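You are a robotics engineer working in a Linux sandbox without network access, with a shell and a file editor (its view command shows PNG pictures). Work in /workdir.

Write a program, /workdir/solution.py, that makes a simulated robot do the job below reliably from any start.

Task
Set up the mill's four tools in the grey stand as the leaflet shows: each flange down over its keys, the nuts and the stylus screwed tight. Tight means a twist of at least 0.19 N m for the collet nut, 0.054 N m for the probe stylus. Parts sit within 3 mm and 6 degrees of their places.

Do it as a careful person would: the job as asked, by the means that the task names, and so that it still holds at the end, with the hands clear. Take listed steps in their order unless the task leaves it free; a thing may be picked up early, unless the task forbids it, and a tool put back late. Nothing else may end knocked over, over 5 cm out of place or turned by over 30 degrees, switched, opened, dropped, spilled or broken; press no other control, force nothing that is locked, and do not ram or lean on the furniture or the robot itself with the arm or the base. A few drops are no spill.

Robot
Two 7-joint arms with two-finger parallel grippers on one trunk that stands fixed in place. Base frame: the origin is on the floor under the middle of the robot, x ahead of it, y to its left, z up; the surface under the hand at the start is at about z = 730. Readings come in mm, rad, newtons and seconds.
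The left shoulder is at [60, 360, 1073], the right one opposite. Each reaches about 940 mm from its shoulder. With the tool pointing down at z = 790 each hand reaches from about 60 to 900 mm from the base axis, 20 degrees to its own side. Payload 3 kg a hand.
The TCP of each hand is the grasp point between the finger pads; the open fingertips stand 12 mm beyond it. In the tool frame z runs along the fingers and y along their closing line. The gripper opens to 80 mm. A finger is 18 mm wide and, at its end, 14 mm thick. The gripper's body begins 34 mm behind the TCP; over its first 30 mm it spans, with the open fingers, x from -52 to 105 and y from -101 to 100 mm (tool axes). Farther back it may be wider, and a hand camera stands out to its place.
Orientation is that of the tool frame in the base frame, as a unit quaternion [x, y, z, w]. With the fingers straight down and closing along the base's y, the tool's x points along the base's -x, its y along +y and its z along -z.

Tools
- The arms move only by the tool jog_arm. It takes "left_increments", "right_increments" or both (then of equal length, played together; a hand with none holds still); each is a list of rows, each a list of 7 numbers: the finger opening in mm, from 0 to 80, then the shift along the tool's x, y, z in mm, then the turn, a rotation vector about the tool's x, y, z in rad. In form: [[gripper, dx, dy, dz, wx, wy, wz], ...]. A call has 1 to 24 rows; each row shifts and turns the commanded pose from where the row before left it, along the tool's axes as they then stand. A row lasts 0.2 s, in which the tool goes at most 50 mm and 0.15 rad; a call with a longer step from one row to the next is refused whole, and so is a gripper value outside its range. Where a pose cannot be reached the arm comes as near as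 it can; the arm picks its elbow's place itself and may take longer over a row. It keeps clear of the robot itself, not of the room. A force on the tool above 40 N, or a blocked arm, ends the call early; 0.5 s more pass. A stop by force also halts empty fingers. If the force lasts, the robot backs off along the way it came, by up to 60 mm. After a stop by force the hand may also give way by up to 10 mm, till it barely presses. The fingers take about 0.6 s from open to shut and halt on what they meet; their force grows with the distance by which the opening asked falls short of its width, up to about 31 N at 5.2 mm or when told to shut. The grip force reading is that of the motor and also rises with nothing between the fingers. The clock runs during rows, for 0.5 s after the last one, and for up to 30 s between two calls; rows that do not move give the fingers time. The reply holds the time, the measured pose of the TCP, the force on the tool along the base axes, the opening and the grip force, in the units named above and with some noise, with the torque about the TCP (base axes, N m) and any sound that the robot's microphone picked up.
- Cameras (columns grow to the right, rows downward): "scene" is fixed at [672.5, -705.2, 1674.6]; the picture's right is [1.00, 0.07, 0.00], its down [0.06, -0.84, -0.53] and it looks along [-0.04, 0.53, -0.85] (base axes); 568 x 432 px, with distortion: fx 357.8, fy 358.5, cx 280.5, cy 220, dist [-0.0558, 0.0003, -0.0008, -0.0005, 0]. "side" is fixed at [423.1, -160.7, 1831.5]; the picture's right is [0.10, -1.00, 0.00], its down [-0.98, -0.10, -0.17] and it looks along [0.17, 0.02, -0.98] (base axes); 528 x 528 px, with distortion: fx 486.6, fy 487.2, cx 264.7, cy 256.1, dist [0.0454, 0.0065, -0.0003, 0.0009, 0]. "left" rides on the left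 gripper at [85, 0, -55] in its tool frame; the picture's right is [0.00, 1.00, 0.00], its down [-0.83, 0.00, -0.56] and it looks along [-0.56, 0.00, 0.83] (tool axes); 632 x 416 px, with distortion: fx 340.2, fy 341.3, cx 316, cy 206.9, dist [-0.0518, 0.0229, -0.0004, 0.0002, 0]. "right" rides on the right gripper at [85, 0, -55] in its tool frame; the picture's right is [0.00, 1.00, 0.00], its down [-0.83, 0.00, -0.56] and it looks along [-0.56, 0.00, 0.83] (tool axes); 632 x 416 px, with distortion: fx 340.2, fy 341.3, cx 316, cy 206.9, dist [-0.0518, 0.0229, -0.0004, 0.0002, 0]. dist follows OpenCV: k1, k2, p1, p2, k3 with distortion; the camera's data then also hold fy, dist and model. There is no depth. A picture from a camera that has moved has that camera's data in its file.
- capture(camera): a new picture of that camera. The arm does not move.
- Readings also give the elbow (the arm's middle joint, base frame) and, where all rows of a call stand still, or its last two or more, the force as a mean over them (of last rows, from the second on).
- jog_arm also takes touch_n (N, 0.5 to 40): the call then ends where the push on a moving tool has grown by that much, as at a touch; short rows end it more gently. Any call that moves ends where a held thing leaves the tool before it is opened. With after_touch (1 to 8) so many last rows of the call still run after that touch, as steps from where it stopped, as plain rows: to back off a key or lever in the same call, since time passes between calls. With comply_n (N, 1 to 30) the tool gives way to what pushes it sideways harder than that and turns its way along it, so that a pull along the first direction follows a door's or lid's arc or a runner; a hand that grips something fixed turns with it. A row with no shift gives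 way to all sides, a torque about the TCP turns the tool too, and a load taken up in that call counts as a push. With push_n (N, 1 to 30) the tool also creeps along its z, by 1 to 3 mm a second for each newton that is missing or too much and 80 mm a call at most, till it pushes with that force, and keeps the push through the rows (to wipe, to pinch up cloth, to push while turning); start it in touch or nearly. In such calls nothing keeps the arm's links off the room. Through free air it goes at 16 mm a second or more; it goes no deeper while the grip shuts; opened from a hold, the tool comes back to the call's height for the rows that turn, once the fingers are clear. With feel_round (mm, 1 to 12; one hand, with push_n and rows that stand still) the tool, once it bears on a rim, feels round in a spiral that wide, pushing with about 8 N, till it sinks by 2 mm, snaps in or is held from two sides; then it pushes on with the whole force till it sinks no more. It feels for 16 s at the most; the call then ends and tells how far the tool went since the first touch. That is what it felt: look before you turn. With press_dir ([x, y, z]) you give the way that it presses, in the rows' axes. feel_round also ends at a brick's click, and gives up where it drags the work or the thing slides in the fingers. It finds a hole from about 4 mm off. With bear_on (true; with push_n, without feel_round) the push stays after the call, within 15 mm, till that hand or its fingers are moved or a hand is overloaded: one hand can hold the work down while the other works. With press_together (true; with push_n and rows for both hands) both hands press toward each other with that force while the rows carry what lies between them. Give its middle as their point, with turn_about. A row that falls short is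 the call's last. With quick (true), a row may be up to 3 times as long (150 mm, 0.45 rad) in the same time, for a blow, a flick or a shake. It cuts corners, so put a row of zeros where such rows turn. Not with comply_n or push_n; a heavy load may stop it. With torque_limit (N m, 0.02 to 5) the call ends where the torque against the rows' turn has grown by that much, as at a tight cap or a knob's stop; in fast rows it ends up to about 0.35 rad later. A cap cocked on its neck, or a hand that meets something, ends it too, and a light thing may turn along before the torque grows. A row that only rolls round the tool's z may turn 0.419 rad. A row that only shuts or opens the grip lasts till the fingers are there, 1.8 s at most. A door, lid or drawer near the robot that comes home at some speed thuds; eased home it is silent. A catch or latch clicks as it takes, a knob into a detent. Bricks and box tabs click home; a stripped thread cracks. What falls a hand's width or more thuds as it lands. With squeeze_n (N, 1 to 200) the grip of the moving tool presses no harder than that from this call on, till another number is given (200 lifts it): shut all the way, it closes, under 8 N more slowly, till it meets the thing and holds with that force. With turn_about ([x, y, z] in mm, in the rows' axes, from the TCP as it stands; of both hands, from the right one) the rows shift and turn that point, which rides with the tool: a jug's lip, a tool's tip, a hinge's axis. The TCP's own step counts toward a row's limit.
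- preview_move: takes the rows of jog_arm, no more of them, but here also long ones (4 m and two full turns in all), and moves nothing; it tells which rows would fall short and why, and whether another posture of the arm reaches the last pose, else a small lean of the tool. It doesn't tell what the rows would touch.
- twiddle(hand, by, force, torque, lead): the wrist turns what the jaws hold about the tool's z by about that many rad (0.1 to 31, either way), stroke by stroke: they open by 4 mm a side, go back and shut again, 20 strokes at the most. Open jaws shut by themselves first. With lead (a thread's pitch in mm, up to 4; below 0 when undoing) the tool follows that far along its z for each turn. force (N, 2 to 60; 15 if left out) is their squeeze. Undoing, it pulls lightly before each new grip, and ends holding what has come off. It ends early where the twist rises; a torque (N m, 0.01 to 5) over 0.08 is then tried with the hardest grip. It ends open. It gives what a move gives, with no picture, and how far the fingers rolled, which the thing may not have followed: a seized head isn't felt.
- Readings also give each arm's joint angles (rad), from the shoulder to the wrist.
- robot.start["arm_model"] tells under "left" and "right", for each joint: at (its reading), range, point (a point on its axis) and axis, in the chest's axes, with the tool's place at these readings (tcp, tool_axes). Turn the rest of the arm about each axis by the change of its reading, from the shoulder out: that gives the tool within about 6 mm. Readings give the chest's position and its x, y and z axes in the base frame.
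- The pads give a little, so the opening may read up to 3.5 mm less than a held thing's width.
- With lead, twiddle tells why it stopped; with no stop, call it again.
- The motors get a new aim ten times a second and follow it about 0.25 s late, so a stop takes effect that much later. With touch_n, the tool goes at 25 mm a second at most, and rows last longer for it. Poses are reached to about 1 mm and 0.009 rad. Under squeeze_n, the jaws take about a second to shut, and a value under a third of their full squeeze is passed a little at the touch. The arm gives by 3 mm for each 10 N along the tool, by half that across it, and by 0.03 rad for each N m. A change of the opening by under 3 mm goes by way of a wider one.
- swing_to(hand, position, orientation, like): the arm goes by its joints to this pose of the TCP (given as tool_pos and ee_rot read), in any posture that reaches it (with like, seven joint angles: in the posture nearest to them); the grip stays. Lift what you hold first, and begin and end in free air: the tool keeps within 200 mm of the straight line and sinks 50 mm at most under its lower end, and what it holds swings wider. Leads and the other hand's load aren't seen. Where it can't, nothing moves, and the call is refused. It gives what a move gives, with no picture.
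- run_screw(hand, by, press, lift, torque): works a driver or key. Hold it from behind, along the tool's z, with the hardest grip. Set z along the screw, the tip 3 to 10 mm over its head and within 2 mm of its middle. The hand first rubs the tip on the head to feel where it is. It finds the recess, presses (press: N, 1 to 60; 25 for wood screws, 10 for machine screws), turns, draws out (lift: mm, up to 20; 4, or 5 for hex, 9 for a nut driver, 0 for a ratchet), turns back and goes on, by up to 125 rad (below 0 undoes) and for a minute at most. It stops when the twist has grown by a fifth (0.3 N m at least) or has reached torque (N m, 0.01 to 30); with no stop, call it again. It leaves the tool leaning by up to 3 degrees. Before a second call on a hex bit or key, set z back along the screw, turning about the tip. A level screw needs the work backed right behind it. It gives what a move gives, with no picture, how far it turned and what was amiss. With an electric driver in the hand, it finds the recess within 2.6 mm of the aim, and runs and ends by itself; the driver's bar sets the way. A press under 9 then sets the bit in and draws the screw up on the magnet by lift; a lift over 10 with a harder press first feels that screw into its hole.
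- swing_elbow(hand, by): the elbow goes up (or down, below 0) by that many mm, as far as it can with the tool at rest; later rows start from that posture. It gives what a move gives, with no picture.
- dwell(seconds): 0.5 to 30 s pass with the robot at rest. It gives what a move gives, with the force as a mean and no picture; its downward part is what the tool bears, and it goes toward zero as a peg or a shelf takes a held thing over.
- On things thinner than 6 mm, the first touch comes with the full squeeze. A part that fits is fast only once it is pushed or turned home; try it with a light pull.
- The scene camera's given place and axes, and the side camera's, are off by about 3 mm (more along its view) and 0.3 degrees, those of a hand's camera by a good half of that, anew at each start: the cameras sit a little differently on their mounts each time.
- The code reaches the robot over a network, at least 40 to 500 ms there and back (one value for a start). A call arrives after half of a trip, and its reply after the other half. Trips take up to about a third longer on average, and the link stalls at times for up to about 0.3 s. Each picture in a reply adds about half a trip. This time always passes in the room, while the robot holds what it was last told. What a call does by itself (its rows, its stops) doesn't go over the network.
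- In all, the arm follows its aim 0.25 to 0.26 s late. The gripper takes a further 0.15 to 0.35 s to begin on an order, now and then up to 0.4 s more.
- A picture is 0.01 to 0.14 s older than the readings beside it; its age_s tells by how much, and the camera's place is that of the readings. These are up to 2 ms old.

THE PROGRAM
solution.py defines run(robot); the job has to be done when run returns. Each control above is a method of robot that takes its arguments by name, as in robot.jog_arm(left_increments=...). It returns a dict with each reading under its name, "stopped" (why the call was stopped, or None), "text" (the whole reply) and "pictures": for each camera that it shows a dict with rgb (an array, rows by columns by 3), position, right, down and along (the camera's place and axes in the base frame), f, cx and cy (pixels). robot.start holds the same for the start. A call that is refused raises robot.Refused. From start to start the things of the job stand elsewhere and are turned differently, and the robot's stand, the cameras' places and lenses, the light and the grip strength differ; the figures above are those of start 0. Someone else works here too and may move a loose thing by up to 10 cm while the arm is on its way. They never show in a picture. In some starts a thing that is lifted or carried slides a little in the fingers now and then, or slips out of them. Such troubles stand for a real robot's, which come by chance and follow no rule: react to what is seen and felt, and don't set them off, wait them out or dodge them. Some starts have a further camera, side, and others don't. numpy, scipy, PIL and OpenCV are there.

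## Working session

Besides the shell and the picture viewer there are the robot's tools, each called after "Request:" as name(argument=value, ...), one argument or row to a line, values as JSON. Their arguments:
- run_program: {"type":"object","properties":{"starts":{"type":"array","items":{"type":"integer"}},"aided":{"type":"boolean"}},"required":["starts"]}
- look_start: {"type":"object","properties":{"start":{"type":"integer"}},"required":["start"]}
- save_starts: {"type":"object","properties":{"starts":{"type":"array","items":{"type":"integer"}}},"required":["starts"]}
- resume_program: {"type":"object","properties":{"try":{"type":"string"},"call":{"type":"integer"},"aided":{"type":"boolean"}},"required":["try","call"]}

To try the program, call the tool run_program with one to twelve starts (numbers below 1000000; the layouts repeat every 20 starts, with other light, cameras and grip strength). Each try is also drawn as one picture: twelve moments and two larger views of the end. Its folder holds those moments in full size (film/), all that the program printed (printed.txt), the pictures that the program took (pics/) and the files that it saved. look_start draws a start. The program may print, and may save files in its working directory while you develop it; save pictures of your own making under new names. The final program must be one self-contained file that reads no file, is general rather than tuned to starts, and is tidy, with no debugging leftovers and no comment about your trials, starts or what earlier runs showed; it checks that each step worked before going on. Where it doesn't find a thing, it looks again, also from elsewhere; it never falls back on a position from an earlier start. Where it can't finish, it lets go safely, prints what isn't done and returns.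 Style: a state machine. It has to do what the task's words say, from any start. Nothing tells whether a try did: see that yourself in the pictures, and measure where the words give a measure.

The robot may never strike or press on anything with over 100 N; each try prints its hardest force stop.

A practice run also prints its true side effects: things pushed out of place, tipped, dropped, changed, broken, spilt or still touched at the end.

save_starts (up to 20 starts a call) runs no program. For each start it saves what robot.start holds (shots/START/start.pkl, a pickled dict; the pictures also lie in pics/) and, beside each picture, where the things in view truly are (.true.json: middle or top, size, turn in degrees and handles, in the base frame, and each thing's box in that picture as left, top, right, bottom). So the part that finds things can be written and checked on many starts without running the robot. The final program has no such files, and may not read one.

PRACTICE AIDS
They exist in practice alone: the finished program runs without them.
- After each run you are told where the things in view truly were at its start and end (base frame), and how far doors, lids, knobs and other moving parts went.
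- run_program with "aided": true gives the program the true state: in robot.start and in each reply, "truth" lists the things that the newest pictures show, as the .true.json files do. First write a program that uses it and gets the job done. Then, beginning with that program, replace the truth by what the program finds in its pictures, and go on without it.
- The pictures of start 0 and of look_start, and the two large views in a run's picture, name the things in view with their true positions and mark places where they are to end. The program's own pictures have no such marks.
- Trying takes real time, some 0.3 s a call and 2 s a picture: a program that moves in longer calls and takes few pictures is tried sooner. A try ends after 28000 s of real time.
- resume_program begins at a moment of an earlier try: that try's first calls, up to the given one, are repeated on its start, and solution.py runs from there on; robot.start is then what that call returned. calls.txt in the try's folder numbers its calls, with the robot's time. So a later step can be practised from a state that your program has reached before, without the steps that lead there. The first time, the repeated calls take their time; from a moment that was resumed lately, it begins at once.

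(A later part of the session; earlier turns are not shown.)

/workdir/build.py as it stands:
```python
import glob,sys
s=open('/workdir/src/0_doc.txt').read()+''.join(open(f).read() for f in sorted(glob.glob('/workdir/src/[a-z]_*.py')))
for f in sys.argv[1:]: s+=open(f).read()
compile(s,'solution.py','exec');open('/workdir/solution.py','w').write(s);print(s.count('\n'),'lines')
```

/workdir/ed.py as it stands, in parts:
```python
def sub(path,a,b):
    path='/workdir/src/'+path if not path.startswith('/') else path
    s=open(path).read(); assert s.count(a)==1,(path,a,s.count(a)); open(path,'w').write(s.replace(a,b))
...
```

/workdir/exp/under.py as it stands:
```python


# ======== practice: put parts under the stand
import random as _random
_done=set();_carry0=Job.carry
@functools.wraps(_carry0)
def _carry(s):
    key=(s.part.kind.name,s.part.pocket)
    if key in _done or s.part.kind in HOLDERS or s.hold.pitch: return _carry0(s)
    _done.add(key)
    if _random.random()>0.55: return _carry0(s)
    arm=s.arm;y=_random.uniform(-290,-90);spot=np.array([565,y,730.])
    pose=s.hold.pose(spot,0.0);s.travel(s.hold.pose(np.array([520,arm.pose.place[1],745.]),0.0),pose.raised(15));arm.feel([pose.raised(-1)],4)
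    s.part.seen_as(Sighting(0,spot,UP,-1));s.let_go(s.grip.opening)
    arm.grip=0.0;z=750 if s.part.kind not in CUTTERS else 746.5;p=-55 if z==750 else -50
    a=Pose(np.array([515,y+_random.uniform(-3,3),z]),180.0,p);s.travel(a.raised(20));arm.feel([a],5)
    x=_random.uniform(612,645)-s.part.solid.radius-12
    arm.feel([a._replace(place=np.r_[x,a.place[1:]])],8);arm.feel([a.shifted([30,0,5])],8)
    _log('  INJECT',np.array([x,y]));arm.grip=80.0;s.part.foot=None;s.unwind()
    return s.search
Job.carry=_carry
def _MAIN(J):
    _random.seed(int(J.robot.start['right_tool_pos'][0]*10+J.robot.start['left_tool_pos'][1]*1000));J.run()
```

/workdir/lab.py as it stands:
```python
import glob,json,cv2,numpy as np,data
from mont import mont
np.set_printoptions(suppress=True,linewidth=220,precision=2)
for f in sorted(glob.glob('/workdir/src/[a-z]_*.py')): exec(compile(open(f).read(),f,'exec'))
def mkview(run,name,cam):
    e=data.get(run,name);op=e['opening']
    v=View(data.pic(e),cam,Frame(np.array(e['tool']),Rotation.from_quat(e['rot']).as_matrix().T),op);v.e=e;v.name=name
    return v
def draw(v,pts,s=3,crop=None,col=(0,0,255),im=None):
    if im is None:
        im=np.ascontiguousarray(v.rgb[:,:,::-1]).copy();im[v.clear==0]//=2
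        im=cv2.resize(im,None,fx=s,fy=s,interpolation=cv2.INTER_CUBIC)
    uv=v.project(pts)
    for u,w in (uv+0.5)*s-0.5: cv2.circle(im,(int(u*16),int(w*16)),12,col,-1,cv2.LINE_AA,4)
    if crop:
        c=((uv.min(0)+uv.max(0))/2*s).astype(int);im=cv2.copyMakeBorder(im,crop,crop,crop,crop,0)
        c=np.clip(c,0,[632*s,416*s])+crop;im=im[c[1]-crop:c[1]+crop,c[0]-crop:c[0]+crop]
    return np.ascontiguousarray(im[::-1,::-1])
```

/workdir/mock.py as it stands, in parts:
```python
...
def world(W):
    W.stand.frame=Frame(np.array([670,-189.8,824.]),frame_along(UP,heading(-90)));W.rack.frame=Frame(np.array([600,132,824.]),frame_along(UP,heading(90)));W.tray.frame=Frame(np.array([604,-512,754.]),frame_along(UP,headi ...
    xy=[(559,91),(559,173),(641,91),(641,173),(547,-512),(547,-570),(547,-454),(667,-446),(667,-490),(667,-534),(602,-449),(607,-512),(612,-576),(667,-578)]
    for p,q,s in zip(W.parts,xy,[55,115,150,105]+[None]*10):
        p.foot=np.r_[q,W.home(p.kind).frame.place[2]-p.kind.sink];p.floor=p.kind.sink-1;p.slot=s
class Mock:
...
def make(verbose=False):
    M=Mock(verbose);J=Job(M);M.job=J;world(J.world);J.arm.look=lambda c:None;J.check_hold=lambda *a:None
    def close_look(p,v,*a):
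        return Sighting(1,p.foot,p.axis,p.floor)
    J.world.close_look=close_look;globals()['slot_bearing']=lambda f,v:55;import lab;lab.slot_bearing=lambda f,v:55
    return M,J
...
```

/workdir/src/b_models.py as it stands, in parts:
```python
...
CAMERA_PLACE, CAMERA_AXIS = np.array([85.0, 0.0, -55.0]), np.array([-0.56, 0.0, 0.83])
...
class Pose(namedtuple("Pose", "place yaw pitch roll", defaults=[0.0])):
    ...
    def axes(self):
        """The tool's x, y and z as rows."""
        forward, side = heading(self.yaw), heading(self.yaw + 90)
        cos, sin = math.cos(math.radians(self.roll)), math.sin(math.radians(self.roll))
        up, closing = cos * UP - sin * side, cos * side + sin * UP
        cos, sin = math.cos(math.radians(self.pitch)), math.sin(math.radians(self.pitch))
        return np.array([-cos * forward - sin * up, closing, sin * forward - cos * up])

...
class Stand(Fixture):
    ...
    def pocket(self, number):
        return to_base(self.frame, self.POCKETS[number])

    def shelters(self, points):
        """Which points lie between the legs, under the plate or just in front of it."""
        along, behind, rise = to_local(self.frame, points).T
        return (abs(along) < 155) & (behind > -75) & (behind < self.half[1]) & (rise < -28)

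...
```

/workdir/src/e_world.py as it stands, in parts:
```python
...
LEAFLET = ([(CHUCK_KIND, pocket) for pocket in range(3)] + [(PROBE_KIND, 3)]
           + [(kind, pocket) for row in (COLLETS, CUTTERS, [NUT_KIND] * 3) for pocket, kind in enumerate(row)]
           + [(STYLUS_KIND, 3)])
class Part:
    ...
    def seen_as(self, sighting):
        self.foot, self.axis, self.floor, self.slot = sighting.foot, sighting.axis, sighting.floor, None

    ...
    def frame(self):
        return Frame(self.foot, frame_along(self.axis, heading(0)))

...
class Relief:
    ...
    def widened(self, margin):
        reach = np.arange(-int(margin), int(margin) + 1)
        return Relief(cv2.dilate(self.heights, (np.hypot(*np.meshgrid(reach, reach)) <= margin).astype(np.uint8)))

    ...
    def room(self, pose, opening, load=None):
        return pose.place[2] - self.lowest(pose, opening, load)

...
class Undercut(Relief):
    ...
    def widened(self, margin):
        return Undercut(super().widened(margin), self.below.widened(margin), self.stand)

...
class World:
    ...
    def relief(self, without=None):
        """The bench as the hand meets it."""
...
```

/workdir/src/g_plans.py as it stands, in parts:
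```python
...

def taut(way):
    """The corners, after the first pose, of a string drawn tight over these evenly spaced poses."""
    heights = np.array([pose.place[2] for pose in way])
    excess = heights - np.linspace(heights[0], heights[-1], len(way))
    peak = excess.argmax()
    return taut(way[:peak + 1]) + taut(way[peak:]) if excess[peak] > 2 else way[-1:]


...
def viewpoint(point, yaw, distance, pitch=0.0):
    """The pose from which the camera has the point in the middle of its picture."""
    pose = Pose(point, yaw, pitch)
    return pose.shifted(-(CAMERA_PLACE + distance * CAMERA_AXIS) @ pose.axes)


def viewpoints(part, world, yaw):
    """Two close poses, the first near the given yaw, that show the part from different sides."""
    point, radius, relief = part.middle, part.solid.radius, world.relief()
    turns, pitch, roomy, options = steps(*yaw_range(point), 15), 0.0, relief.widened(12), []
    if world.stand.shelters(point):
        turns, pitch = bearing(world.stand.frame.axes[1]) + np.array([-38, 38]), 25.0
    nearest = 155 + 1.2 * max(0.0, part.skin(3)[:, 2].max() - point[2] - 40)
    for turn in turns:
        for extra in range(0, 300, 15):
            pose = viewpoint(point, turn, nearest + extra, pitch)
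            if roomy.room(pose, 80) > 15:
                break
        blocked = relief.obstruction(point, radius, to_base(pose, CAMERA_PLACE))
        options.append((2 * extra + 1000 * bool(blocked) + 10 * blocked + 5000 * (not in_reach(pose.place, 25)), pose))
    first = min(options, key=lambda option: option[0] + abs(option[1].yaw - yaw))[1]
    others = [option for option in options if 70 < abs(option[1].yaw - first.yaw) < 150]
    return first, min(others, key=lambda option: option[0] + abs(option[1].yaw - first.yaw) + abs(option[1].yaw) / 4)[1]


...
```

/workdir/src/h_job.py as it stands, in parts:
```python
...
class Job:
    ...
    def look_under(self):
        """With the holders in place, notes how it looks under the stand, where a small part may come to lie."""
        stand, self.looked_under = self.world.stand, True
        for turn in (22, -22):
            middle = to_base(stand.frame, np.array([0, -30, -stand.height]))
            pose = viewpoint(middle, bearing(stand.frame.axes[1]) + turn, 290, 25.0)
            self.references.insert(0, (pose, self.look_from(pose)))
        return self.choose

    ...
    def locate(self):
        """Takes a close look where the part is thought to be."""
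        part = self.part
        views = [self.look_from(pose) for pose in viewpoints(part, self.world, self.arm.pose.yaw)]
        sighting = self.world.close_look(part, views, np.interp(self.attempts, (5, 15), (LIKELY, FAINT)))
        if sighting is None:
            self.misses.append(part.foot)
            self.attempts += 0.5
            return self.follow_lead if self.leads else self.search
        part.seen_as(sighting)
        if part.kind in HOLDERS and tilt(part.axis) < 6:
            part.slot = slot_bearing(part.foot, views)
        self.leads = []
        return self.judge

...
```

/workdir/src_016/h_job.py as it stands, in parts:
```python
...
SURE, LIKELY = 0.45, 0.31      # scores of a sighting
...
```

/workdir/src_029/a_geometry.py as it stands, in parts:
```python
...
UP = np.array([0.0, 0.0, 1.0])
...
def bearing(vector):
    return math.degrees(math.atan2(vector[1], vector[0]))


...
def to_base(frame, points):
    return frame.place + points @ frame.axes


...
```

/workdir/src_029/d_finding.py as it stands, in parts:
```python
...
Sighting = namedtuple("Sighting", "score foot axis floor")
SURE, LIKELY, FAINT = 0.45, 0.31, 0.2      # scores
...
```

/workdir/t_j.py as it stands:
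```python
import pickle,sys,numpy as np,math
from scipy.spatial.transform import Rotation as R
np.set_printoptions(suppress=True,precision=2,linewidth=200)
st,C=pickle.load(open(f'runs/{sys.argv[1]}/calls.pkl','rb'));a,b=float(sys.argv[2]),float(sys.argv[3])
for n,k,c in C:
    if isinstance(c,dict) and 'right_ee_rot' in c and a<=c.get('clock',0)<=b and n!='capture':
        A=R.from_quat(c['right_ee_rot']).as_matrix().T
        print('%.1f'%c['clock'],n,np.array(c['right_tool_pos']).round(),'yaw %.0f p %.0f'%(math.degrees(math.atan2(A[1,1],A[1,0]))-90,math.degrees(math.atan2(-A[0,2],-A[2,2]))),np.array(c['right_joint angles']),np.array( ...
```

Request:
run_program(
  starts=[40,41,42,43],
  aided=true,
)

```text
start 40: the program ran to its end; ended at 1545 s after 810 calls; force stops 0; side effects: none; picture: runs/030_start40/film.png
truly, at the start (base frame, mm): collet chuck middle [559.0, 173.0, 808.0], turned -65.0 degrees; large collet middle [547.0, -512.0, 763.0], turned -90.0 degrees; end mill middle [667.0, -446.0, 771.0], turned -90.0 degrees; collet chuck middle [559.0, 91.0, 808.0], turned -125.0 degrees; medium collet middle [547.0, -570.0, 763.0], turned -90.0 degrees; chamfer mill middle [667.0, -490.0, 769.0], turned -90.0 degrees; collet chuck middle [641.0, 91.0, 808.0], turned -30.0 degrees; small collet middle [547.0, -454.0, 763.0], turned -90.0 degrees; twist drill middle [667.0, -534.0, 774.0], turned -90.0 degrees; touch probe middle [641.0, 173.0, 818.0], turned -75.0 degrees; collet nut middle [602.0, -449.0, 766.0], turned -93.0 degrees; collet nut middle [596.0, -516.0, 766.0], turned -90.0 degrees; collet nut middle [607.0, -576.0, 766.0], turned -90.0 degrees; probe stylus middle [667.0, -578.0, 771.0], turned -90.0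 degrees; toe strap middle [581.0, 433.0, 737.0], turned 3.0 degrees; setting block middle [730.0, 418.0, 748.0], turned 0.0 degrees
truly, at the end (base frame, mm): collet chuck middle [670.0, -231.0, 808.0], turned -91.0 degrees; large collet middle [670.0, -68.0, 878.0], turned -116.0 degrees; end mill middle [670.0, -67.0, 897.0], turned -16.0 degrees; collet chuck middle [670.0, -149.0, 808.0], turned -91.0 degrees; medium collet middle [670.0, -149.0, 878.0], turned -109.0 degrees; chamfer mill middle [670.0, -149.0, 895.0], turned -119.0 degrees; collet chuck middle [670.0, -67.0, 808.0], turned -91.0 degrees; small collet middle [671.0, -231.0, 878.0], turned -117.0 degrees; twist drill middle [670.0, -231.0, 900.0], turned -115.0 degrees; touch probe middle [670.0, -313.0, 818.0], turned -90.0 degrees; collet nut middle [670.0, -67.0, 885.0], turned -111.0 degrees; collet nut middle [670.0, -149.0, 885.0], turned -15.0 degrees; collet nut middle [670.0, -231.0, 884.0], turned -115.0 degrees; probe stylus middle [670.0, -313.0, 919.0], turned -91.0 degrees; toe strap middle [581.0, 505.0, 737.0], turned -2.0 degrees; toe strap middle [581.0, 433.0, 737.0], turned 3.0 degrees
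Trouble in carry (end mill): it slipped out of the fingers
Trouble in carry (nut): it slipped out of the fingers
clock 1545.0 calls 810 pictures 110

start 41: the program ran to its end; ended at 1988 s after 1032 calls; force stops 1, the hardest at 40 N; side effects: none; picture: runs/030_start41/film.png
truly, at the start (base frame, mm): collet chuck middle [559.0, 173.0, 808.0], turned -65.0 degrees; large collet middle [547.0, -512.0, 763.0], turned -90.0 degrees; end mill middle [667.0, -446.0, 771.0], turned -90.0 degrees; collet chuck middle [559.0, 91.0, 808.0], turned -125.0 degrees; medium collet middle [547.0, -570.0, 763.0], turned -90.0 degrees; chamfer mill middle [667.0, -490.0, 769.0], turned -90.0 degrees; collet chuck middle [641.0, 91.0, 808.0], turned -30.0 degrees; small collet middle [547.0, -454.0, 763.0], turned -90.0 degrees; twist drill middle [667.0, -534.0, 774.0], turned -90.0 degrees; touch probe middle [641.0, 173.0, 818.0], turned -75.0 degrees; collet nut middle [597.0, -453.0, 766.0], turned -90.0 degrees; collet nut middle [607.0, -512.0, 766.0], turned -90.0 degrees; collet nut middle [622.0, -581.0, 766.0], turned -86.0 degrees; probe stylus middle [667.0, -578.0, 771.0], turned -90.0 degrees; toe strap middle [581.0, 433.0, 737.0], turned 3.0 degrees; setting block middle [730.0, 418.0, 748.0], turned 0.0 degrees
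truly, at the end (base frame, mm): collet chuck middle [670.0, -230.0, 808.0], turned -91.0 degrees; large collet middle [670.0, -68.0, 878.0], turned -113.0 degrees; end mill middle [670.0, -68.0, 897.0], turned -145.0 degrees; collet chuck middle [670.0, -149.0, 808.0], turned -91.0 degrees; medium collet middle [670.0, -149.0, 878.0], turned -120.0 degrees; chamfer mill middle [670.0, -149.0, 895.0], turned -113.0 degrees; collet chuck middle [670.0, -67.0, 808.0], turned -91.0 degrees; small collet middle [670.0, -230.0, 878.0], turned -69.0 degrees; twist drill middle [670.0, -230.0, 900.0], turned -130.0 degrees; touch probe middle [670.0, -313.0, 818.0], turned -90.0 degrees; collet nut middle [670.0, -67.0, 884.0], turned -74.0 degrees; collet nut middle [670.0, -149.0, 885.0], turned 13.0 degrees; collet nut middle [670.0, -230.0, 885.0], turned 157.0 degrees; probe stylus middle [670.0, -313.0, 919.0], turned -109.0 degrees; toe strap middle [581.0, 505.0, 737.0], turned -2.0 degrees; toe strap middle [581.0, 433.0, 737.0], turned 3.0 degrees
Trouble in carry (red collet): the arm was stopped (blocked)
Trouble in grasp (drill): there is no room to grip it
Trouble in grasp (drill): there is no room to grip it
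Trouble in grasp (drill): there is no room to grip it
Trouble in grasp (drill): there is no room to grip it
Trouble in grasp (drill): there is no room to grip it
Trouble in screw (nut): the arm was stopped (blocked)
clock 1987.7 calls 1032 pictures 142

start 42: the program ran to its end; ended at 2407 s after 1106 calls; force stops 0; side effects: none; picture: runs/030_start42/film.png
truly, at the start (base frame, mm): collet chuck middle [559.0, 173.0, 808.0], turned -65.0 degrees; large collet middle [547.0, -512.0, 763.0], turned -90.0 degrees; end mill middle [667.0, -446.0, 771.0], turned -90.0 degrees; collet chuck middle [559.0, 91.0, 808.0], turned -125.0 degrees; medium collet middle [547.0, -570.0, 763.0], turned -90.0 degrees; chamfer mill middle [667.0, -490.0, 769.0], turned -90.0 degrees; collet chuck middle [641.0, 91.0, 808.0], turned -30.0 degrees; small collet middle [547.0, -454.0, 763.0], turned -90.0 degrees; twist drill middle [667.0, -534.0, 774.0], turned -90.0 degrees; touch probe middle [641.0, 173.0, 818.0], turned -75.0 degrees; collet nut middle [617.0, -449.0, 766.0], turned -92.0 degrees; collet nut middle [619.0, -512.0, 766.0], turned -84.0 degrees; collet nut middle [616.0, -582.0, 766.0], turned -94.0 degrees; probe stylus middle [667.0, -578.0, 771.0], turned -90.0 degrees; setting block middle [730.0, 418.0, 748.0], turned 0.0 degrees; knurled nut middle [730.0, 463.0, 752.0], turned -90.0 degrees
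truly, at the end (base frame, mm): collet chuck middle [670.0, -230.0, 808.0], turned -91.0 degrees; large collet middle [670.0, -66.0, 878.0], turned -109.0 degrees; end mill middle [670.0, -66.0, 897.0], turned -145.0 degrees; collet chuck middle [670.0, -149.0, 808.0], turned -90.0 degrees; medium collet middle [670.0, -149.0, 878.0], turned -122.0 degrees; chamfer mill middle [670.0, -149.0, 895.0], turned -143.0 degrees; collet chuck middle [670.0, -66.0, 808.0], turned -91.0 degrees; small collet middle [670.0, -230.0, 878.0], turned 121.0 degrees; twist drill middle [670.0, -230.0, 900.0], turned 7.0 degrees; touch probe middle [670.0, -312.0, 818.0], turned -90.0 degrees; collet nut middle [670.0, -66.0, 885.0], turned -100.0 degrees; collet nut middle [670.0, -149.0, 885.0], turned 8.0 degrees; collet nut middle [670.0, -230.0, 884.0], turned -106.0 degrees; probe stylus middle [670.0, -312.0, 919.0], turned -90.0 degrees; leaflet middle [944.0, -162.0, 863.0], turned -93.0 degrees; toe strap middle [581.0, 505.0, 737.0], turned -2.0 degrees
Trouble in lift (chuck): it slipped out of the fingers
Trouble in locate (red collet): the arm was stopped (blocked)
Trouble in carry (blue collet): it slipped out of the fingers
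Trouble in carry (drill): it slipped out of the fingers
Trouble in set_down (nut): it slipped out of the fingers
Trouble in grasp (nut): the fingers did not close on it
clock 2406.7 calls 1106 pictures 184

start 43: the program ran to its end; ended at 1897 s after 957 calls; force stops 1, the hardest at 40 N; side effects: none; picture: runs/030_start43/film.png
truly, at the start (base frame, mm): collet chuck middle [559.0, 173.0, 808.0], turned -65.0 degrees; large collet middle [547.0, -512.0, 763.0], turned -90.0 degrees; end mill middle [667.0, -446.0, 771.0], turned -90.0 degrees; collet chuck middle [559.0, 91.0, 808.0], turned -125.0 degrees; medium collet middle [547.0, -570.0, 763.0], turned -90.0 degrees; chamfer mill middle [667.0, -490.0, 769.0], turned -90.0 degrees; collet chuck middle [641.0, 91.0, 808.0], turned -30.0 degrees; small collet middle [547.0, -454.0, 763.0], turned -90.0 degrees; twist drill middle [667.0, -534.0, 774.0], turned -90.0 degrees; touch probe middle [641.0, 173.0, 818.0], turned -75.0 degrees; collet nut middle [604.0, -443.0, 766.0], turned -92.0 degrees; collet nut middle [616.0, -509.0, 766.0], turned -88.0 degrees; collet nut middle [610.0, -569.0, 766.0], turned -93.0 degrees; probe stylus middle [667.0, -578.0, 771.0], turned -90.0 degrees; toe strap middle [581.0, 433.0, 737.0], turned 3.0 degrees; setting block middle [730.0, 418.0, 748.0], turned 0.0 degrees
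truly, at the end (base frame, mm): collet chuck middle [670.0, -232.0, 808.0], turned -91.0 degrees; large collet middle [670.0, -66.0, 878.0], turned -121.0 degrees; end mill middle [670.0, -67.0, 897.0], turned -123.0 degrees; collet chuck middle [670.0, -149.0, 808.0], turned -90.0 degrees; medium collet middle [670.0, -149.0, 878.0], turned -92.0 degrees; chamfer mill middle [670.0, -148.0, 895.0], turned -178.0 degrees; collet chuck middle [670.0, -66.0, 808.0], turned -91.0 degrees; small collet middle [670.0, -232.0, 878.0], turned -129.0 degrees; twist drill middle [670.0, -232.0, 900.0], turned -115.0 degrees; touch probe middle [670.0, -313.0, 818.0], turned -91.0 degrees; collet nut middle [670.0, -66.0, 884.0], turned -131.0 degrees; collet nut middle [670.0, -149.0, 885.0], turned -15.0 degrees; collet nut middle [670.0, -232.0, 884.0], turned -46.0 degrees; probe stylus middle [670.0, -313.0, 919.0], turned 36.0 degrees; toe strap middle [581.0, 505.0, 737.0], turned -2.0 degrees; toe strap middle [581.0, 433.0, 737.0], turned 3.0 degrees
Trouble in carry (red collet): the arm was stopped (blocked)
Trouble in carry (green collet): the arm was stopped (blocked)
clock 1897.2 calls 957 pictures 124
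```

```bash
cd /workdir && python story.py 030_ -f | cut -c1-1100; grep -n -B3 -A3 "passed its limit" runs/030_start4[13]/log.txt | cut -c1-260
```

```text
== runs/030_start40 clock 1542.4
  386.7 ('end mill', 0) [667,-446,771] G(30,0) INJ[601,-216] search [599,-217,738] t89 b-179 G(5,30) !!it slipped out of the fingers@499.7 miss(true [504,-183,738] t90) search [504,-183,738] t90 b-152 G(208,-45) [670,-67,897]
  699.4 ('nut', 0) [602,-449,766] G(30,0) !!it slipped out of the fingers@715.1 search [531,-242,742] G(20,0) screw [670,-68,885]
  890.2 ('nut', 1) [597,-516,766] G(50,0) INJ[596,-163] search [632,-151,742] lay(170,-59) [540,-151,742] G(20,0) screw [670,-149,885]
== runs/030_start41 clock 1985.6
  323.1 ('green collet', 1) [547,-570,763] G(20,0) INJ[612,-264] search [640,-264,747] lay(180,-55) [541,-264,747] G(20,0) [671,-149,878]
  472.8 ('blue collet', 2) [547,-454,766] G(-39,1) INJ[609,-212] search miss(true [635,-212,747] t0) miss(true [635,-212,747] t0) miss(true [635,-212,747] t0) miss(true [635,-212,747] t0) miss(true [635,-212,747] t0) search [636,-212,747] lay(180,-65) [541,-212,747] G(20,0) [671,-230,878]
  678.9 ('end mill', 0) [668,-446,771] G(30,0) INJ[623,-181] search [569,-181,767] G(20,0) [670,-66,898]
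  835.4 ('drill', 2) [668,-534,774] G(20,0) INJ[608,-173] search [660,-178,734] t91 b-4 !!there is no room to grip it@933.1 [660,-176,734] t91 b-4 !!there is no room to grip it@982.1 [659,-177,734] t90 b-3 !!there is no room to grip it@1032.6 [660,-178,734] t90 b-3 !!there is no room to grip it@1082.2 [659,-177,734] t91 b-3 !!there is no room to grip it@1132.4 [652,-177,736] t90 b-3(TRUE [658,-177,734] t90) lay(177,-55) [544,-179,734] t89 b-3 G(-3,-10) [671,-230,899]
  1254.5 ('nut', 0) [597,-454,766] G(96,-35) screw !!the arm was stopped (blocked)@1293.8 [670,-67,891] screw [671,-67,885]
== runs/030_start42 clock 2403.7
  52.3 ('chuck', 0) [641,91,808] G(44,0) !!it slipped out of the fingers@75.6 [641,91,808] G(22,0) held p0.0 [670,-66,808]
  324.8 ('red collet', 0) !!the arm was stopped (blocked)@324.8 [547,-512,763] G(20,0) [670,-66,878]
  384.0 ('green collet', 1) [548,-570,763] G(20,0) INJ[614,-92] search miss(true [641,-95,747] t0) miss(true [641,-95,747] t0) miss(true [641,-95,747] t0) miss(true [641,-95,747] t0) miss(true [641,-95,747] t0) search [640,-95,747] lay(180,-65) [541,-98,747] G(20,0) [669,-148,877]
  637.2 ('blue collet', 2) [548,-453,763] G(20,0) search [523,-378,742] t89 b88(TRUE [523,-378,742] t83) lay(88,20) [508,-228,742] t89 b3(TRUE [508,-228,742] t83) G(3,-25) [670,-230,877]
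  774.2 ('end mill', 0) [668,-445,771] G(30,0) INJ[600,-99] search [623,-98,767] lay(180,-65) [542,-98,767] G(20,0) [670,-65,897]
  956.9 ('chamfer mill', 1) [667,-489,769] G(30,0) INJ[614,-196] search [635,-196,765] lay(180,-65) [546,-195,765] G(20,0) held p0.0 rim6 [670,-149,894]
  1158.9 ('drill', 2) [667,-534,774] G(20,0) INJ[597,-117] search [645,-133,734] t90 b-7 lay(173,-50) [541,-132,734] t91 b-6 G(-6,-10) !!it slipped out of the fingers@1329.4 search [535,-136,734] t90 b-6 G(-6,-10) [670,-230,900]
  1429.6 ('nut', 0) [618,-449,766] G(40,0) INJ[608,-96] search [645,-105,742] lay(180,-62) !!it slipped out of the fingers@1559.1 search [558,-105,742] G(10,0) screw [670,-66,885]
  1931.6 ('nut', 2) [617,-581,766] G(120,-35) !!the fingers did not close on it@1939.8 miss(true [611,-506,766] t0) search [612,-506,766] G(24,-35) screw [670,-230,885]
== runs/030_start43 clock 1894.4
  456.5 ('blue collet', 2) [548,-454,763] G(20,0) INJ[603,-195] search miss(true [630,-193,747] t0) miss(true [630,-193,747] t0) miss(true [630,-193,747] t0) miss(true [630,-193,747] t0) [631,-193,747] lay(180,-65) [542,-192,747] G(20,0) [670,-232,878]
  787.5 ('nut', 0) [606,-442,766] G(40,0) INJ[612,-159] search [600,-157,742] G(0,30) screw [670,-66,886]
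  1015.6 ('nut', 1) [617,-509,766] G(40,0) INJ[611,-110] search [644,-111,742] t180 b0(TRUE [644,-111,742] t0) lay(180,-59) [541,-108,742] G(20,0) screw [670,-148,885]
  1671.2 ('stylus', 3) [668,-578,771] G(20,0) INJ[611,-143] search [551,-183,737] t90 b-139 G(37,30) [670,-314,922] screw [670,-313,919]
runs/030_start41/log.txt-563-    710.7 #405 24  [ 519.  -184.7  787.3] yaw -195 p -46 F [-0.5, -0.5, 0.6] Tz -0.03 op 0.0 j7 -0.368 
runs/030_start41/log.txt-564-    711.6 #406 2  [ 514.  -184.6  765.2] yaw -180 p -50 F [0.1, -0.7, 0.0] Tz 0.03 op 0.0 j7 -0.18 
runs/030_start41/log.txt-565-    713.0 #407 4 {'touch_n': 5} [ 514.8 -183.9  744.8] yaw -180 p -50 F [-0.2, 0.9, -0.6] Tz 0.03 op 0.0 j7 -0.161 
runs/030_start41/log.txt:566:    713.9 #408 22 {'touch_n': 8} [ 517.  -184.5  745. ] yaw -180 p -50 F [0.9, 0.1, -0.6] Tz 0.0 op 0.0 j7 -0.162 ['stopped in row 2 (right hand): the force on the tool passed its limit at 40 N (the readings are from after the']
runs/030_start41/log.txt-567-    715.8 #409 6 {'touch_n': 8} [ 545.5 -183.7  751. ] yaw -180 p -50 F [-0.9, 0.0, -0.2] Tz -0.01 op 0.0 j7 -0.192 
runs/030_start41/log.txt-568-  INJECT [ 623.1 -181.2]
runs/030_start41/log.txt-569-    720.0 #410 12  [ 546.  -185.  1061.3] yaw -180 p -50 F [0.9, 0.1, 0.3] Tz -0.02 op 80.1 j7 -1.363 
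--
runs/030_start43/log.txt-730-   1052.2 #529 24  [ 519.5 -106.1  789.4] yaw -194 p -51 F [-0.9, -1.1, 0.0] Tz 0.04 op 0.0 j7 -0.419 
runs/030_start43/log.txt-731-   1053.3 #530 2  [ 515.3 -106.6  769.9] yaw -180 p -55 F [0.1, 0.0, -0.1] Tz -0.03 op 0.0 j7 -0.225 
runs/030_start43/log.txt-732-   1054.9 #531 4 {'touch_n': 5} [ 516.2 -106.7  749.7] yaw -180 p -55 F [-0.3, 0.0, -0.1] Tz 0.01 op 0.0 j7 -0.197 
runs/030_start43/log.txt:733:   1059.7 #532 20 {'touch_n': 8} [ 609.7 -107.3  753. ] yaw -180 p -55 F [-0.8, -0.3, 1.1] Tz -0.02 op 0.1 j7 -0.286 ['stopped in row 20 (right hand): the force on the tool passed its limit at 40 N (the readings are from after th']
runs/030_start43/log.txt-734-   1063.1 #533 13 {'touch_n': 8} [ 544.1 -106.2  755.6] yaw -180 p -55 F [-0.5, 0.2, -1.0] Tz 0.01 op 0.0 j7 -0.232 
runs/030_start43/log.txt-735-  INJECT [ 611.1 -110.1]
runs/030_start43/log.txt-736-   1067.0 #534 12  [ 542.9 -107.  1062.4] yaw -180 p -55 F [0.5, -0.3, -0.9] Tz -0.01 op 80.2 j7 -1.168 
```

```bash
cd /workdir && python t_j.py 030_start42 305 345; echo; python t_j.py 030_start40 225 262 | head -12; echo; grep -n "out of reach" runs/030_start4*/log.txt | cut -c1-250; grep -h LEADS runs/030_start41/log.txt runs/030_start42/log.txt runs/030_start43/log.txt | sed 's/array//g' | cut -c1-250
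```

```text
305.0 jog_arm [ 671. -313.  880.] yaw -15 p -0 [0.08 0.45 0.   1.98 0.   0.72 0.34] [ 269. -348. 1322.] 
307.5 jog_arm [ 671. -313.  880.] yaw -18 p -0 [ 0.08  0.45 -0.01  1.98  0.01  0.72  0.38] [ 272. -342. 1322.] 
310.1 jog_arm [ 671. -313.  876.] yaw -11 p 0 [ 0.07  0.45  0.01  1.98 -0.01  0.7   0.28] [ 272. -344. 1321.] 
312.2 jog_arm [ 672. -313.  876.] yaw -11 p 0 [ 0.07  0.45  0.01  1.98 -0.01  0.7   0.28] [ 272. -344. 1321.] 
313.5 jog_arm [ 671. -312.  920.] yaw -11 p -0 [ 0.07  0.38  0.01  1.97 -0.01  0.8   0.28] [ 252. -347. 1337.] 
315.0 jog_arm [ 669. -312.  933.] yaw -12 p -0 [ 0.07  0.35  0.01  1.97 -0.01  0.82  0.29] [ 248. -346. 1340.] 
318.4 jog_arm [ 670. -314.  933.] yaw 61 p -0 [-0.1   0.36  0.19  1.97 -0.09  0.83 -0.93] [ 244. -363. 1341.] 
322.1 jog_arm [ 503. -249.  864.] yaw 22 p 25 [-0.52  0.26  0.94  2.67  1.02 -0.24 -1.07] [ 204. -368. 1365.] 
324.8 jog_arm [ 504. -135.  863.] yaw -22 p 25 [ 0.68  0.5   0.07  2.05  2.28 -0.57 -1.28] [ 226. -214. 1313.] 
328.0 jog_arm [ 531. -410.  843.] yaw -20 p 7 [-0.26  0.54  0.24  1.94  2.85 -0.58 -2.62] [ 288. -401. 1304.] X
329.0 jog_arm [ 531. -410.  844.] yaw -20 p 7 [-0.26  0.53  0.24  1.94  2.85 -0.58 -2.62] [ 286. -401. 1305.] 
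330.4 jog_arm [ 531. -410.  853.] yaw -20 p 8 [-0.27  0.51  0.25  1.96  2.85 -0.57 -2.62] [ 278. -401. 1310.] 
331.6 jog_arm [ 531. -410.  852.] yaw -20 p 8 [-0.27  0.51  0.25  1.96  2.86 -0.57 -2.62] [ 278. -401. 1310.] X
332.7 jog_arm [ 528. -409.  860.] yaw -20 p 8 [-0.28  0.48  0.26  1.98  2.86 -0.57 -2.62] [ 274. -399. 1317.] X
333.7 jog_arm [ 528. -408.  860.] yaw -20 p 8 [-0.28  0.48  0.26  1.98  2.86 -0.57 -2.62] [ 275. -399. 1318.] X
338.7 swing_to [ 500. -300. 1100.] yaw 0 p -0 [ 0.1  -0.33  0.03  2.35  0.01  1.13  0.12] [  33. -362. 1397.] 
341.3 jog_arm [ 548. -512.  845.] yaw -4 p 0 [-0.12  0.29 -0.17  2.36  0.1   0.48 -0.29] [ 226. -394. 1354.] 
344.7 jog_arm [ 547. -514.  841.] yaw 68 p -0 [-0.35  0.3   0.04  2.37 -0.04  0.47 -1.47] [ 221. -415. 1352.] 

225.5 jog_arm [640. 173. 971.] yaw 30 p -0 [ 0.66  0.98  0.18  0.81 -0.15  1.36  0.27] [ 292. -161. 1183.] 
231.2 jog_arm [552. -88. 886.] yaw 15 p 0 [ 0.41  0.31  0.1   2.18 -0.06  0.65  0.28] [ 219. -284. 1353.] 
234.6 jog_arm [ 552. -313.  886.] yaw 15 p -0 [ 0.13  0.16 -0.03  2.42  0.01  0.56 -0.17] [ 193. -344. 1374.] 
237.9 jog_arm [ 669. -314.  983.] yaw 15 p -0 [ 0.11  0.28 -0.04  1.94  0.01  0.93 -0.19] [ 225. -346. 1352.] 
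239.1 jog_arm [ 669. -315.  975.] yaw 15 p -0 [ 0.11  0.29 -0.04  1.94  0.01  0.91 -0.19] [ 228. -347. 1353.] 
239.9 jog_arm [ 669. -313.  975.] yaw 15 p -0 [ 0.11  0.29 -0.03  1.94  0.01  0.91 -0.19] [ 227. -345. 1352.] 
241.0 jog_arm [ 669. -312.  968.] yaw 15 p -0 [ 0.11  0.3  -0.03  1.95  0.01  0.9  -0.19] [ 233. -343. 1350.] 
241.9 jog_arm [ 670. -312.  970.] yaw 15 p -0 [ 0.11  0.3  -0.03  1.95  0.01  0.9  -0.19] [ 229. -342. 1352.] 
242.8 jog_arm [ 670. -312.  970.] yaw 15 p -0 [ 0.11  0.3  -0.03  1.95  0.01  0.9  -0.19] [ 229. -342. 1352.] 
248.3 jog_arm [ 669. -312.  888.] yaw 15 p -0 [ 0.11  0.42 -0.03  1.99  0.01  0.73 -0.19] [ 265. -340. 1328.] 
250.2 jog_arm [ 669. -313.  877.] yaw 15 p -0 [ 0.1   0.45 -0.03  1.99  0.01  0.71 -0.19] [ 270. -342. 1321.] 
252.2 jog_arm [ 669. -313.  876.] yaw 15 p -0 [ 0.1   0.45 -0.03  1.99  0.01  0.7  -0.2 ] [ 273. -338. 1324.] 

runs/030_start41/log.txt:215:    273.7 #152 3  [ 520.8 -234.4  790.4] yaw -198 p -50 F [0.3, 0.0, 0.6] Tz -0.01 op 0.0 j7 -1.618 ['right hand out of reach, approached as far as the arm can: row 1 (row 1: joint 6 at its end (1 is at the shoul']
runs/030_start41/log.txt:886:   1293.8 #632 15 {'push_n': 2.5} [671.3 -65.2 898. ] yaw 48 p -35 F [0.1, 2.9, -0.4] Tz -0.02 op 41.5 j7 -0.182 ['right hand out of reach, approached as far as the arm can: row 9 (row 9: the arm is stretched; short by 0.
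runs/030_start41/log.txt:896:   1297.9 #640 16  [669.6 -67.  942.4] yaw 48 p -35 F [0.8, 0.2, 0.1] Tz -0.02 op 53.2 j7 -0.229 ['right hand out of reach, approached as far as the arm can: row 2 (row 2: the arm is stretched; short by 22.0 m']
runs/030_start41/log.txt:901:   1302.0 #643 5  [666.8 -68.5 973.2] yaw 48 p -35 F [0.1, -0.6, 0.3] Tz 0.0 op 79.8 j7 -0.278 ['right hand out of reach, approached as far as the arm can: row 2 (row 2: the arm is stretched; short by 12.0 m']
runs/030_start41/log.txt:902:   1302.8 #644 4  [666.9 -67.8 974.1] yaw 48 p -35 F [-0.3, -0.8, -0.3] Tz 0.01 op 79.8 j7 -0.262 ['right hand out of reach, approached as far as the arm can: row 1 (row 1: the arm is stretched; short by 26.0 m']
runs/030_start42/log.txt:226:    328.0 #158 9  [ 531.3 -410.   843.3] yaw -20 p 7 F [0.1, 0.4, 0.0] Tz 0.0 op 80.0 j7 -2.62 ['right hand out of reach, approached as far as the arm can: row 7 (row 7: joint 5, 6 at its end (1 is at the sh']
runs/030_start42/log.txt:231:    331.6 #161 8  [ 531.  -409.9  852.4] yaw -20 p 8 F [0.5, 0.5, -0.9] Tz 0.0 op 80.0 j7 -2.623 ['right hand out of reach, approached as far as the arm can: row 2 (row 2: joint 5, 6 at its end (1 is at the sh']
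runs/030_start42/log.txt:232:    332.7 #162 8  [ 527.9 -408.7  860.3] yaw -20 p 8 F [0.4, -0.2, 0.5] Tz -0.02 op 80.0 j7 -2.623 ['right hand out of reach, approached as far as the arm can: row 1 (row 1: joint 5, 6 at its end (1 is at the sh']
runs/030_start42/log.txt:233:    333.7 #163 2  [ 527.5 -408.5  859.8] yaw -20 p 8 F [-0.4, -0.6, 0.1] Tz 0.01 op 80.0 j7 -2.623 ['right hand out of reach, approached as far as the arm can: row 1 (row 1: joint 5, 6 at its end (1 is at the sh']
runs/030_start43/log.txt:220:    309.1 #156 4 {'touch_n': 5} [ 514.5 -277.   769.9] yaw -181 p -55 F [0.4, -0.8, 0.6] Tz 0.02 op 0.1 j7 -0.178 ['right hand out of reach, approached as far as the arm can: row 1 (row 1: joint 5 at its end (1 is at the 
runs/030_start43/log.txt:287:    402.4 #205 16 {'touch_n': 8} [ 535.9 -270.8  750.4] yaw -180 p -55 F [0.3, -0.2, 0.1] Tz -0.01 op 0.4 j7 -0.148 ['right hand out of reach, approached as far as the arm can: row 5 (row 5: joint 5 at its end (1 is at th
  LEADS None [(0.33, ([ 640.5, -264. ,  746.8]), 1), (0.31, ([ 670.5, -149.5,  877.4]), 0), (0.27, ([ 647.4, -263.8,  751.5]), 58), (0.2, ([ 547.2, -511.6,  769.1]), 171), (0.18, ([ 546.7, -567.5,  770.4]), 166)]
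  LEADS None [(0.31, ([ 670.8, -230.7,  877.4]), 0), (0.3, ([ 643.7, -216.9,  753.7]), 70), (0.29, ([ 634.8, -213.1,  748.2]), 2), (0.23, ([ 547.3, -512.3,  773.1]), 177), (0.2, ([ 547.9, -456.8,  772.9]), 175)]
  LEADS None [(0.26, ([ 644.5, -208.6,  753.6]), 64), (0.31, ([ 670.8, -230.7,  877.4]), 0), (0.21, ([ 548.3, -568.6,  765.3]), 167), (0.23, ([ 656.3, -224. ,  747.4]), 64), (0.21, ([ 548.1, -456.3,  770.4]), 174)]
  LEADS None [(0.58, ([ 569.8, -180.9,  767.3]), 0), (0.57, ([ 569.9, -180.9,  766.3]), 180), (0.43, ([529.7,  85.2, 833.2]), 110), (0.42, ([529.1,  85.2, 824.7]), 83), (0.42, ([558.7,  56.2, 824.6]), 90)]
  LEADS None [(0.79, ([ 666. , -177.7,  732.5]), 90), (0.77, ([ 660. , -177.3,  732.5]), 90), (0.49, ([ 689. , -184.4,  720. ]), 91), (0.46, ([ 645.9, -171.1,  744.5]), 97), (0.31, ([ 670.9, -230.5,  900.1]), 0)]
  LEADS None [(0.35, ([639.9, -94.7, 747.3]), 3), (0.31, ([ 669.9, -148.2,  877.1]), 0), (0.25, ([648. , -93.1, 752.6]), 61), (0.23, ([ 547.3, -510. ,  767.7]), 174), (0.18, ([ 544.8, -565.6,  760.1]), 162)]
  LEADS None [(0.32, ([640. , -94.9, 747.4]), 3), (0.31, ([ 669.9, -148.2,  877.1]), 0), (0.23, ([ 546.3, -509.7,  766.4]), 171), (0.22, ([648.2, -94.3, 752.5]), 58), (0.16, ([684.6, -95.7, 736. ]), 72)]
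  LEADS None [(0.44, ([ 523.1, -376.5,  740.9]), 78), (0.37, ([ 510.7, -343.8,  752.6]), 63), (0.31, ([ 670.2, -230.1,  877.1]), 0), (0.23, ([ 547.5, -510.8,  769.4]), 176), (0.22, ([ 547.6, -454.8,  769.6]), 175)]
  LEADS None [(0.68, ([622.7, -97.8, 766.6]), 180), (0.66, ([622.6, -97.7, 767.4]), 1), (0.41, ([638.7,  57.6, 824.1]), 92), (0.4, ([656.2, 165. , 856.5]), 111), (0.4, ([651.6, 166.7, 867.2]), 36)]
  LEADS None [(0.41, ([ 635.8, -195.3,  765. ]), 1), (0.37, ([ 635.7, -195.4,  760.2]), 180), (0.31, ([ 669.5, -148.1,  894.8]), 0), (0.23, ([ 732.9, -155. ,  745.4]), 96), (0.21, ([ 697.4, -169.4,  754.1]), 135)]
  LEADS None [(0.6, ([ 646.3, -133.4,  735.5]), 96), (0.54, ([ 639.6, -132.7,  734.6]), 90), (0.32, ([ 834.3, -241.6,  756.1]), 35), (0.31, ([ 670.2, -229.9,  899.8]), 0), (0.31, ([ 845.6, -283.7,  737.4]), 89)]
  LEADS None [(0.57, ([ 537. , -134.1,  728.6]), 90), (0.5, ([ 538.5, -134. ,  730.8]), 89), (0.35, ([ 693.8, -343.9,  862.2]), 153), (0.31, ([ 670.2, -229.9,  899.8]), 0), (0.3, ([ 692.9, -342.7,  864.1]), 54)]
  LEADS None [(0.43, ([ 643.6, -104.6,  741. ]), 180), (0.31, ([670.1, -65.9, 890.1]), 0), (0.22, ([ 632. , -112.8,  746.5]), 13), (0.14, ([ 420.9, -596.8,  742.8]), 73), (0.09, ([ 806.2, -417.6,  754.1]), 91)]
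  LEADS None [(0.48, ([ 557.5, -105.2,  742.8]), 0), (0.34, ([ 794.2, -288.6,  763.7]), 18), (0.31, ([670.1, -65.9, 890.1]), 0), (0.3, ([ 553.8, -110.6,  743.5]), 172), (0.17, ([ 792.9, -405.4,  763.6]), 165)]
  LEADS None [(0.69, ([ 611.5, -505.8,  766.8]), 0), (0.31, ([ 670.3, -229.8,  890.1]), 0), (0.16, ([ 745.7, -319.4,  767.9]), 93), (0.15, ([ 747.3, -320.3,  768.2]), 90), (0.09, ([ 427.8, -476.7,  763.1]), 121)]
  LEADS None [(0.31, ([ 670.7, -231.2,  877. ]), 0), (0.28, ([ 640.1, -189.8,  753.5]), 66), (0.24, ([ 548. , -510.6,  767.7]), 175), (0.23, ([ 547.4, -454.9,  768.2]), 174), (0.2, ([ 649.8, -200.7,  750.7]), 73)]
  LEADS None [(0.51, ([ 598.7, -156.8,  742.8]), 0), (0.31, ([670.5, -66.1, 890. ]), 0), (0.2, ([ 830.3, -412.6,  755.3]), 16), (0.09, ([635.6, 168.7, 840.3]), 96), (0.08, ([558. , 170.8, 834.7]), 109)]
  LEADS None [(0.49, ([ 645. , -111. ,  740.9]), 179), (0.31, ([ 670.4, -148. ,  890. ]), 0), (0.2, ([ 750.9, -148.2,  775.2]), 164), (0.2, ([ 816.7, -408.6,  758.5]), 165), (0.14, ([ 757.7, -316.8,  765.9]), 165)]
  LEADS None [(0.57, ([ 551.7, -182.4,  736.8]), 89), (0.31, ([ 670.4, -313.2,  920.1]), 0), (0.22, ([ 519.5, -430.8,  775.6]), 167), (0.2, ([ 544.3, -513.4,  771.3]), 167), (0.18, ([ 849.3, -206.1,  747. ]), 91)]
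```

```bash
cd /workdir && cat > /tmp/e5.py <<'EOF'
from ed import *
sub('g_plans.py','np.array([-38, 38]), 25.0','np.array([-38, 38]), PEERING')
sub('g_plans.py','''def taut(way):''','''PEERING = 13.0      # the pitch for looking under the stand; much more would turn the wrist over


def taut(way):''')
sub('h_job.py','''        for turn in (22, -22):
            middle = to_base(stand.frame, np.array([0, -30, -stand.height]))
            pose = viewpoint(middle, bearing(stand.frame.axes[1]) + turn, 290, 25.0)
''','''        middle = to_base(stand.frame, np.array([0, -38, -stand.height]))
        for turn in (25, -25):
            pose = viewpoint(middle, bearing(stand.frame.axes[1]) + turn, 225, PEERING)
''')
sub('h_job.py','''        sighting = self.world.close_look(part, views, np.interp(self.attempts, (5, 15), (LIKELY, FAINT)))
''','''        leniency = self.attempts + 6 * self.world.stand.shelters(part.middle)
        sighting = self.world.close_look(part, views, np.interp(leniency, (5, 15), (LIKELY, FAINT)))
''')
EOF
PYTHONPATH=$PYTHONPATH:/workdir python /tmp/e5.py; python - <<'EOF'
from mock import *
M,J=make();W=J.world
for k,(p,(kind,pk)) in enumerate(zip(W.parts,LEAFLET)):
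    if k<10: p.pocket=pk;p.seen_as(Sighting(1,W.stand.pocket(pk)+kind.seat*UP,UP,kind.hidden-1));p.placed=True
R=W.relief().widened(12)
for t in (25,-25):
    p=viewpoint(to_base(W.stand.frame,np.array([0,-38,-94])),t,225,PEERING);print(p,to_base(p,CAMERA_PLACE),R.room(p,80),R.room(p,0))
q=W.parts[11]
for c in ((600,-190),(620,-100),(645,-270),(645,-60),(640,-335)):
    q.seen_as(Sighting(1,np.r_[c,730.],UP,-1))
    print(c,[(p.place.round(),p.yaw,to_base(p,CAMERA_PLACE).round()) for p in viewpoints(q,W,0)])
EOF
```

```text
Pose(place=array([ 568.93, -219.21,  849.15]), yaw=25, pitch=13.0, roll=0.0) [ 482.66 -259.44  883.62] 59.66604317850806 59.66604317850806
Pose(place=array([ 568.93, -160.4 ,  849.15]), yaw=-25, pitch=13.0, roll=0.0) [ 482.66 -120.16  883.62] 59.66604317850806 59.66604317850806
(600, -190) [(array([ 560., -158.,  844.]), np.float64(-37.99426927592298), array([ 485., -100.,  879.])), (array([ 560., -222.,  844.]), np.float64(38.00573072407702), array([ 485., -280.,  879.]))]
(620, -100) [(array([571., -62., 855.]), np.float64(-37.99426927592298), array([496.,  -3., 889.])), (array([ 571., -138.,  855.]), np.float64(38.00573072407702), array([ 496., -197.,  889.]))]
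(645, -270) [(array([ 596., -308.,  855.]), np.float64(38.00573072407702), array([ 521., -367.,  889.])), (array([ 579., -218.,  875.]), np.float64(-37.99426927592298), array([ 504., -160.,  910.]))]
(645, -60) [(array([605., -28., 844.]), np.float64(-37.99426927592298), array([530.,  30., 879.])), (array([ 579., -112.,  875.]), np.float64(38.00573072407702), array([ 504., -170.,  910.]))]
(640, -335) [(array([ 608., -360.,  834.]), np.float64(38.00573072407702), array([ 533., -418.,  869.])), (array([ 574., -283.,  875.]), np.float64(-37.99426927592298), array([ 499., -225.,  910.]))]
```

```bash
cd /workdir && ls -l --time-style=+%H:%M runs/029_start8*/log.txt runs/030_start4*/log.txt; python mock.py | tail -1; python build.py debug.py exp/under.py
```

```text
-rw-r--r-- 1 agent agent  75183 18:57 runs/029_start86/log.txt
-rw-r--r-- 1 agent agent  84280 19:02 runs/029_start87/log.txt
-rw-r--r-- 1 agent agent 100627 19:59 runs/030_start40/log.txt
-rw-r--r-- 1 agent agent 130251 20:10 runs/030_start41/log.txt
-rw-r--r-- 1 agent agent 138077 20:14 runs/030_start42/log.txt
-rw-r--r-- 1 agent agent 117581 20:06 runs/030_start43/log.txt
1027.7000000000685 543 22.766184091567993
2234 lines
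```

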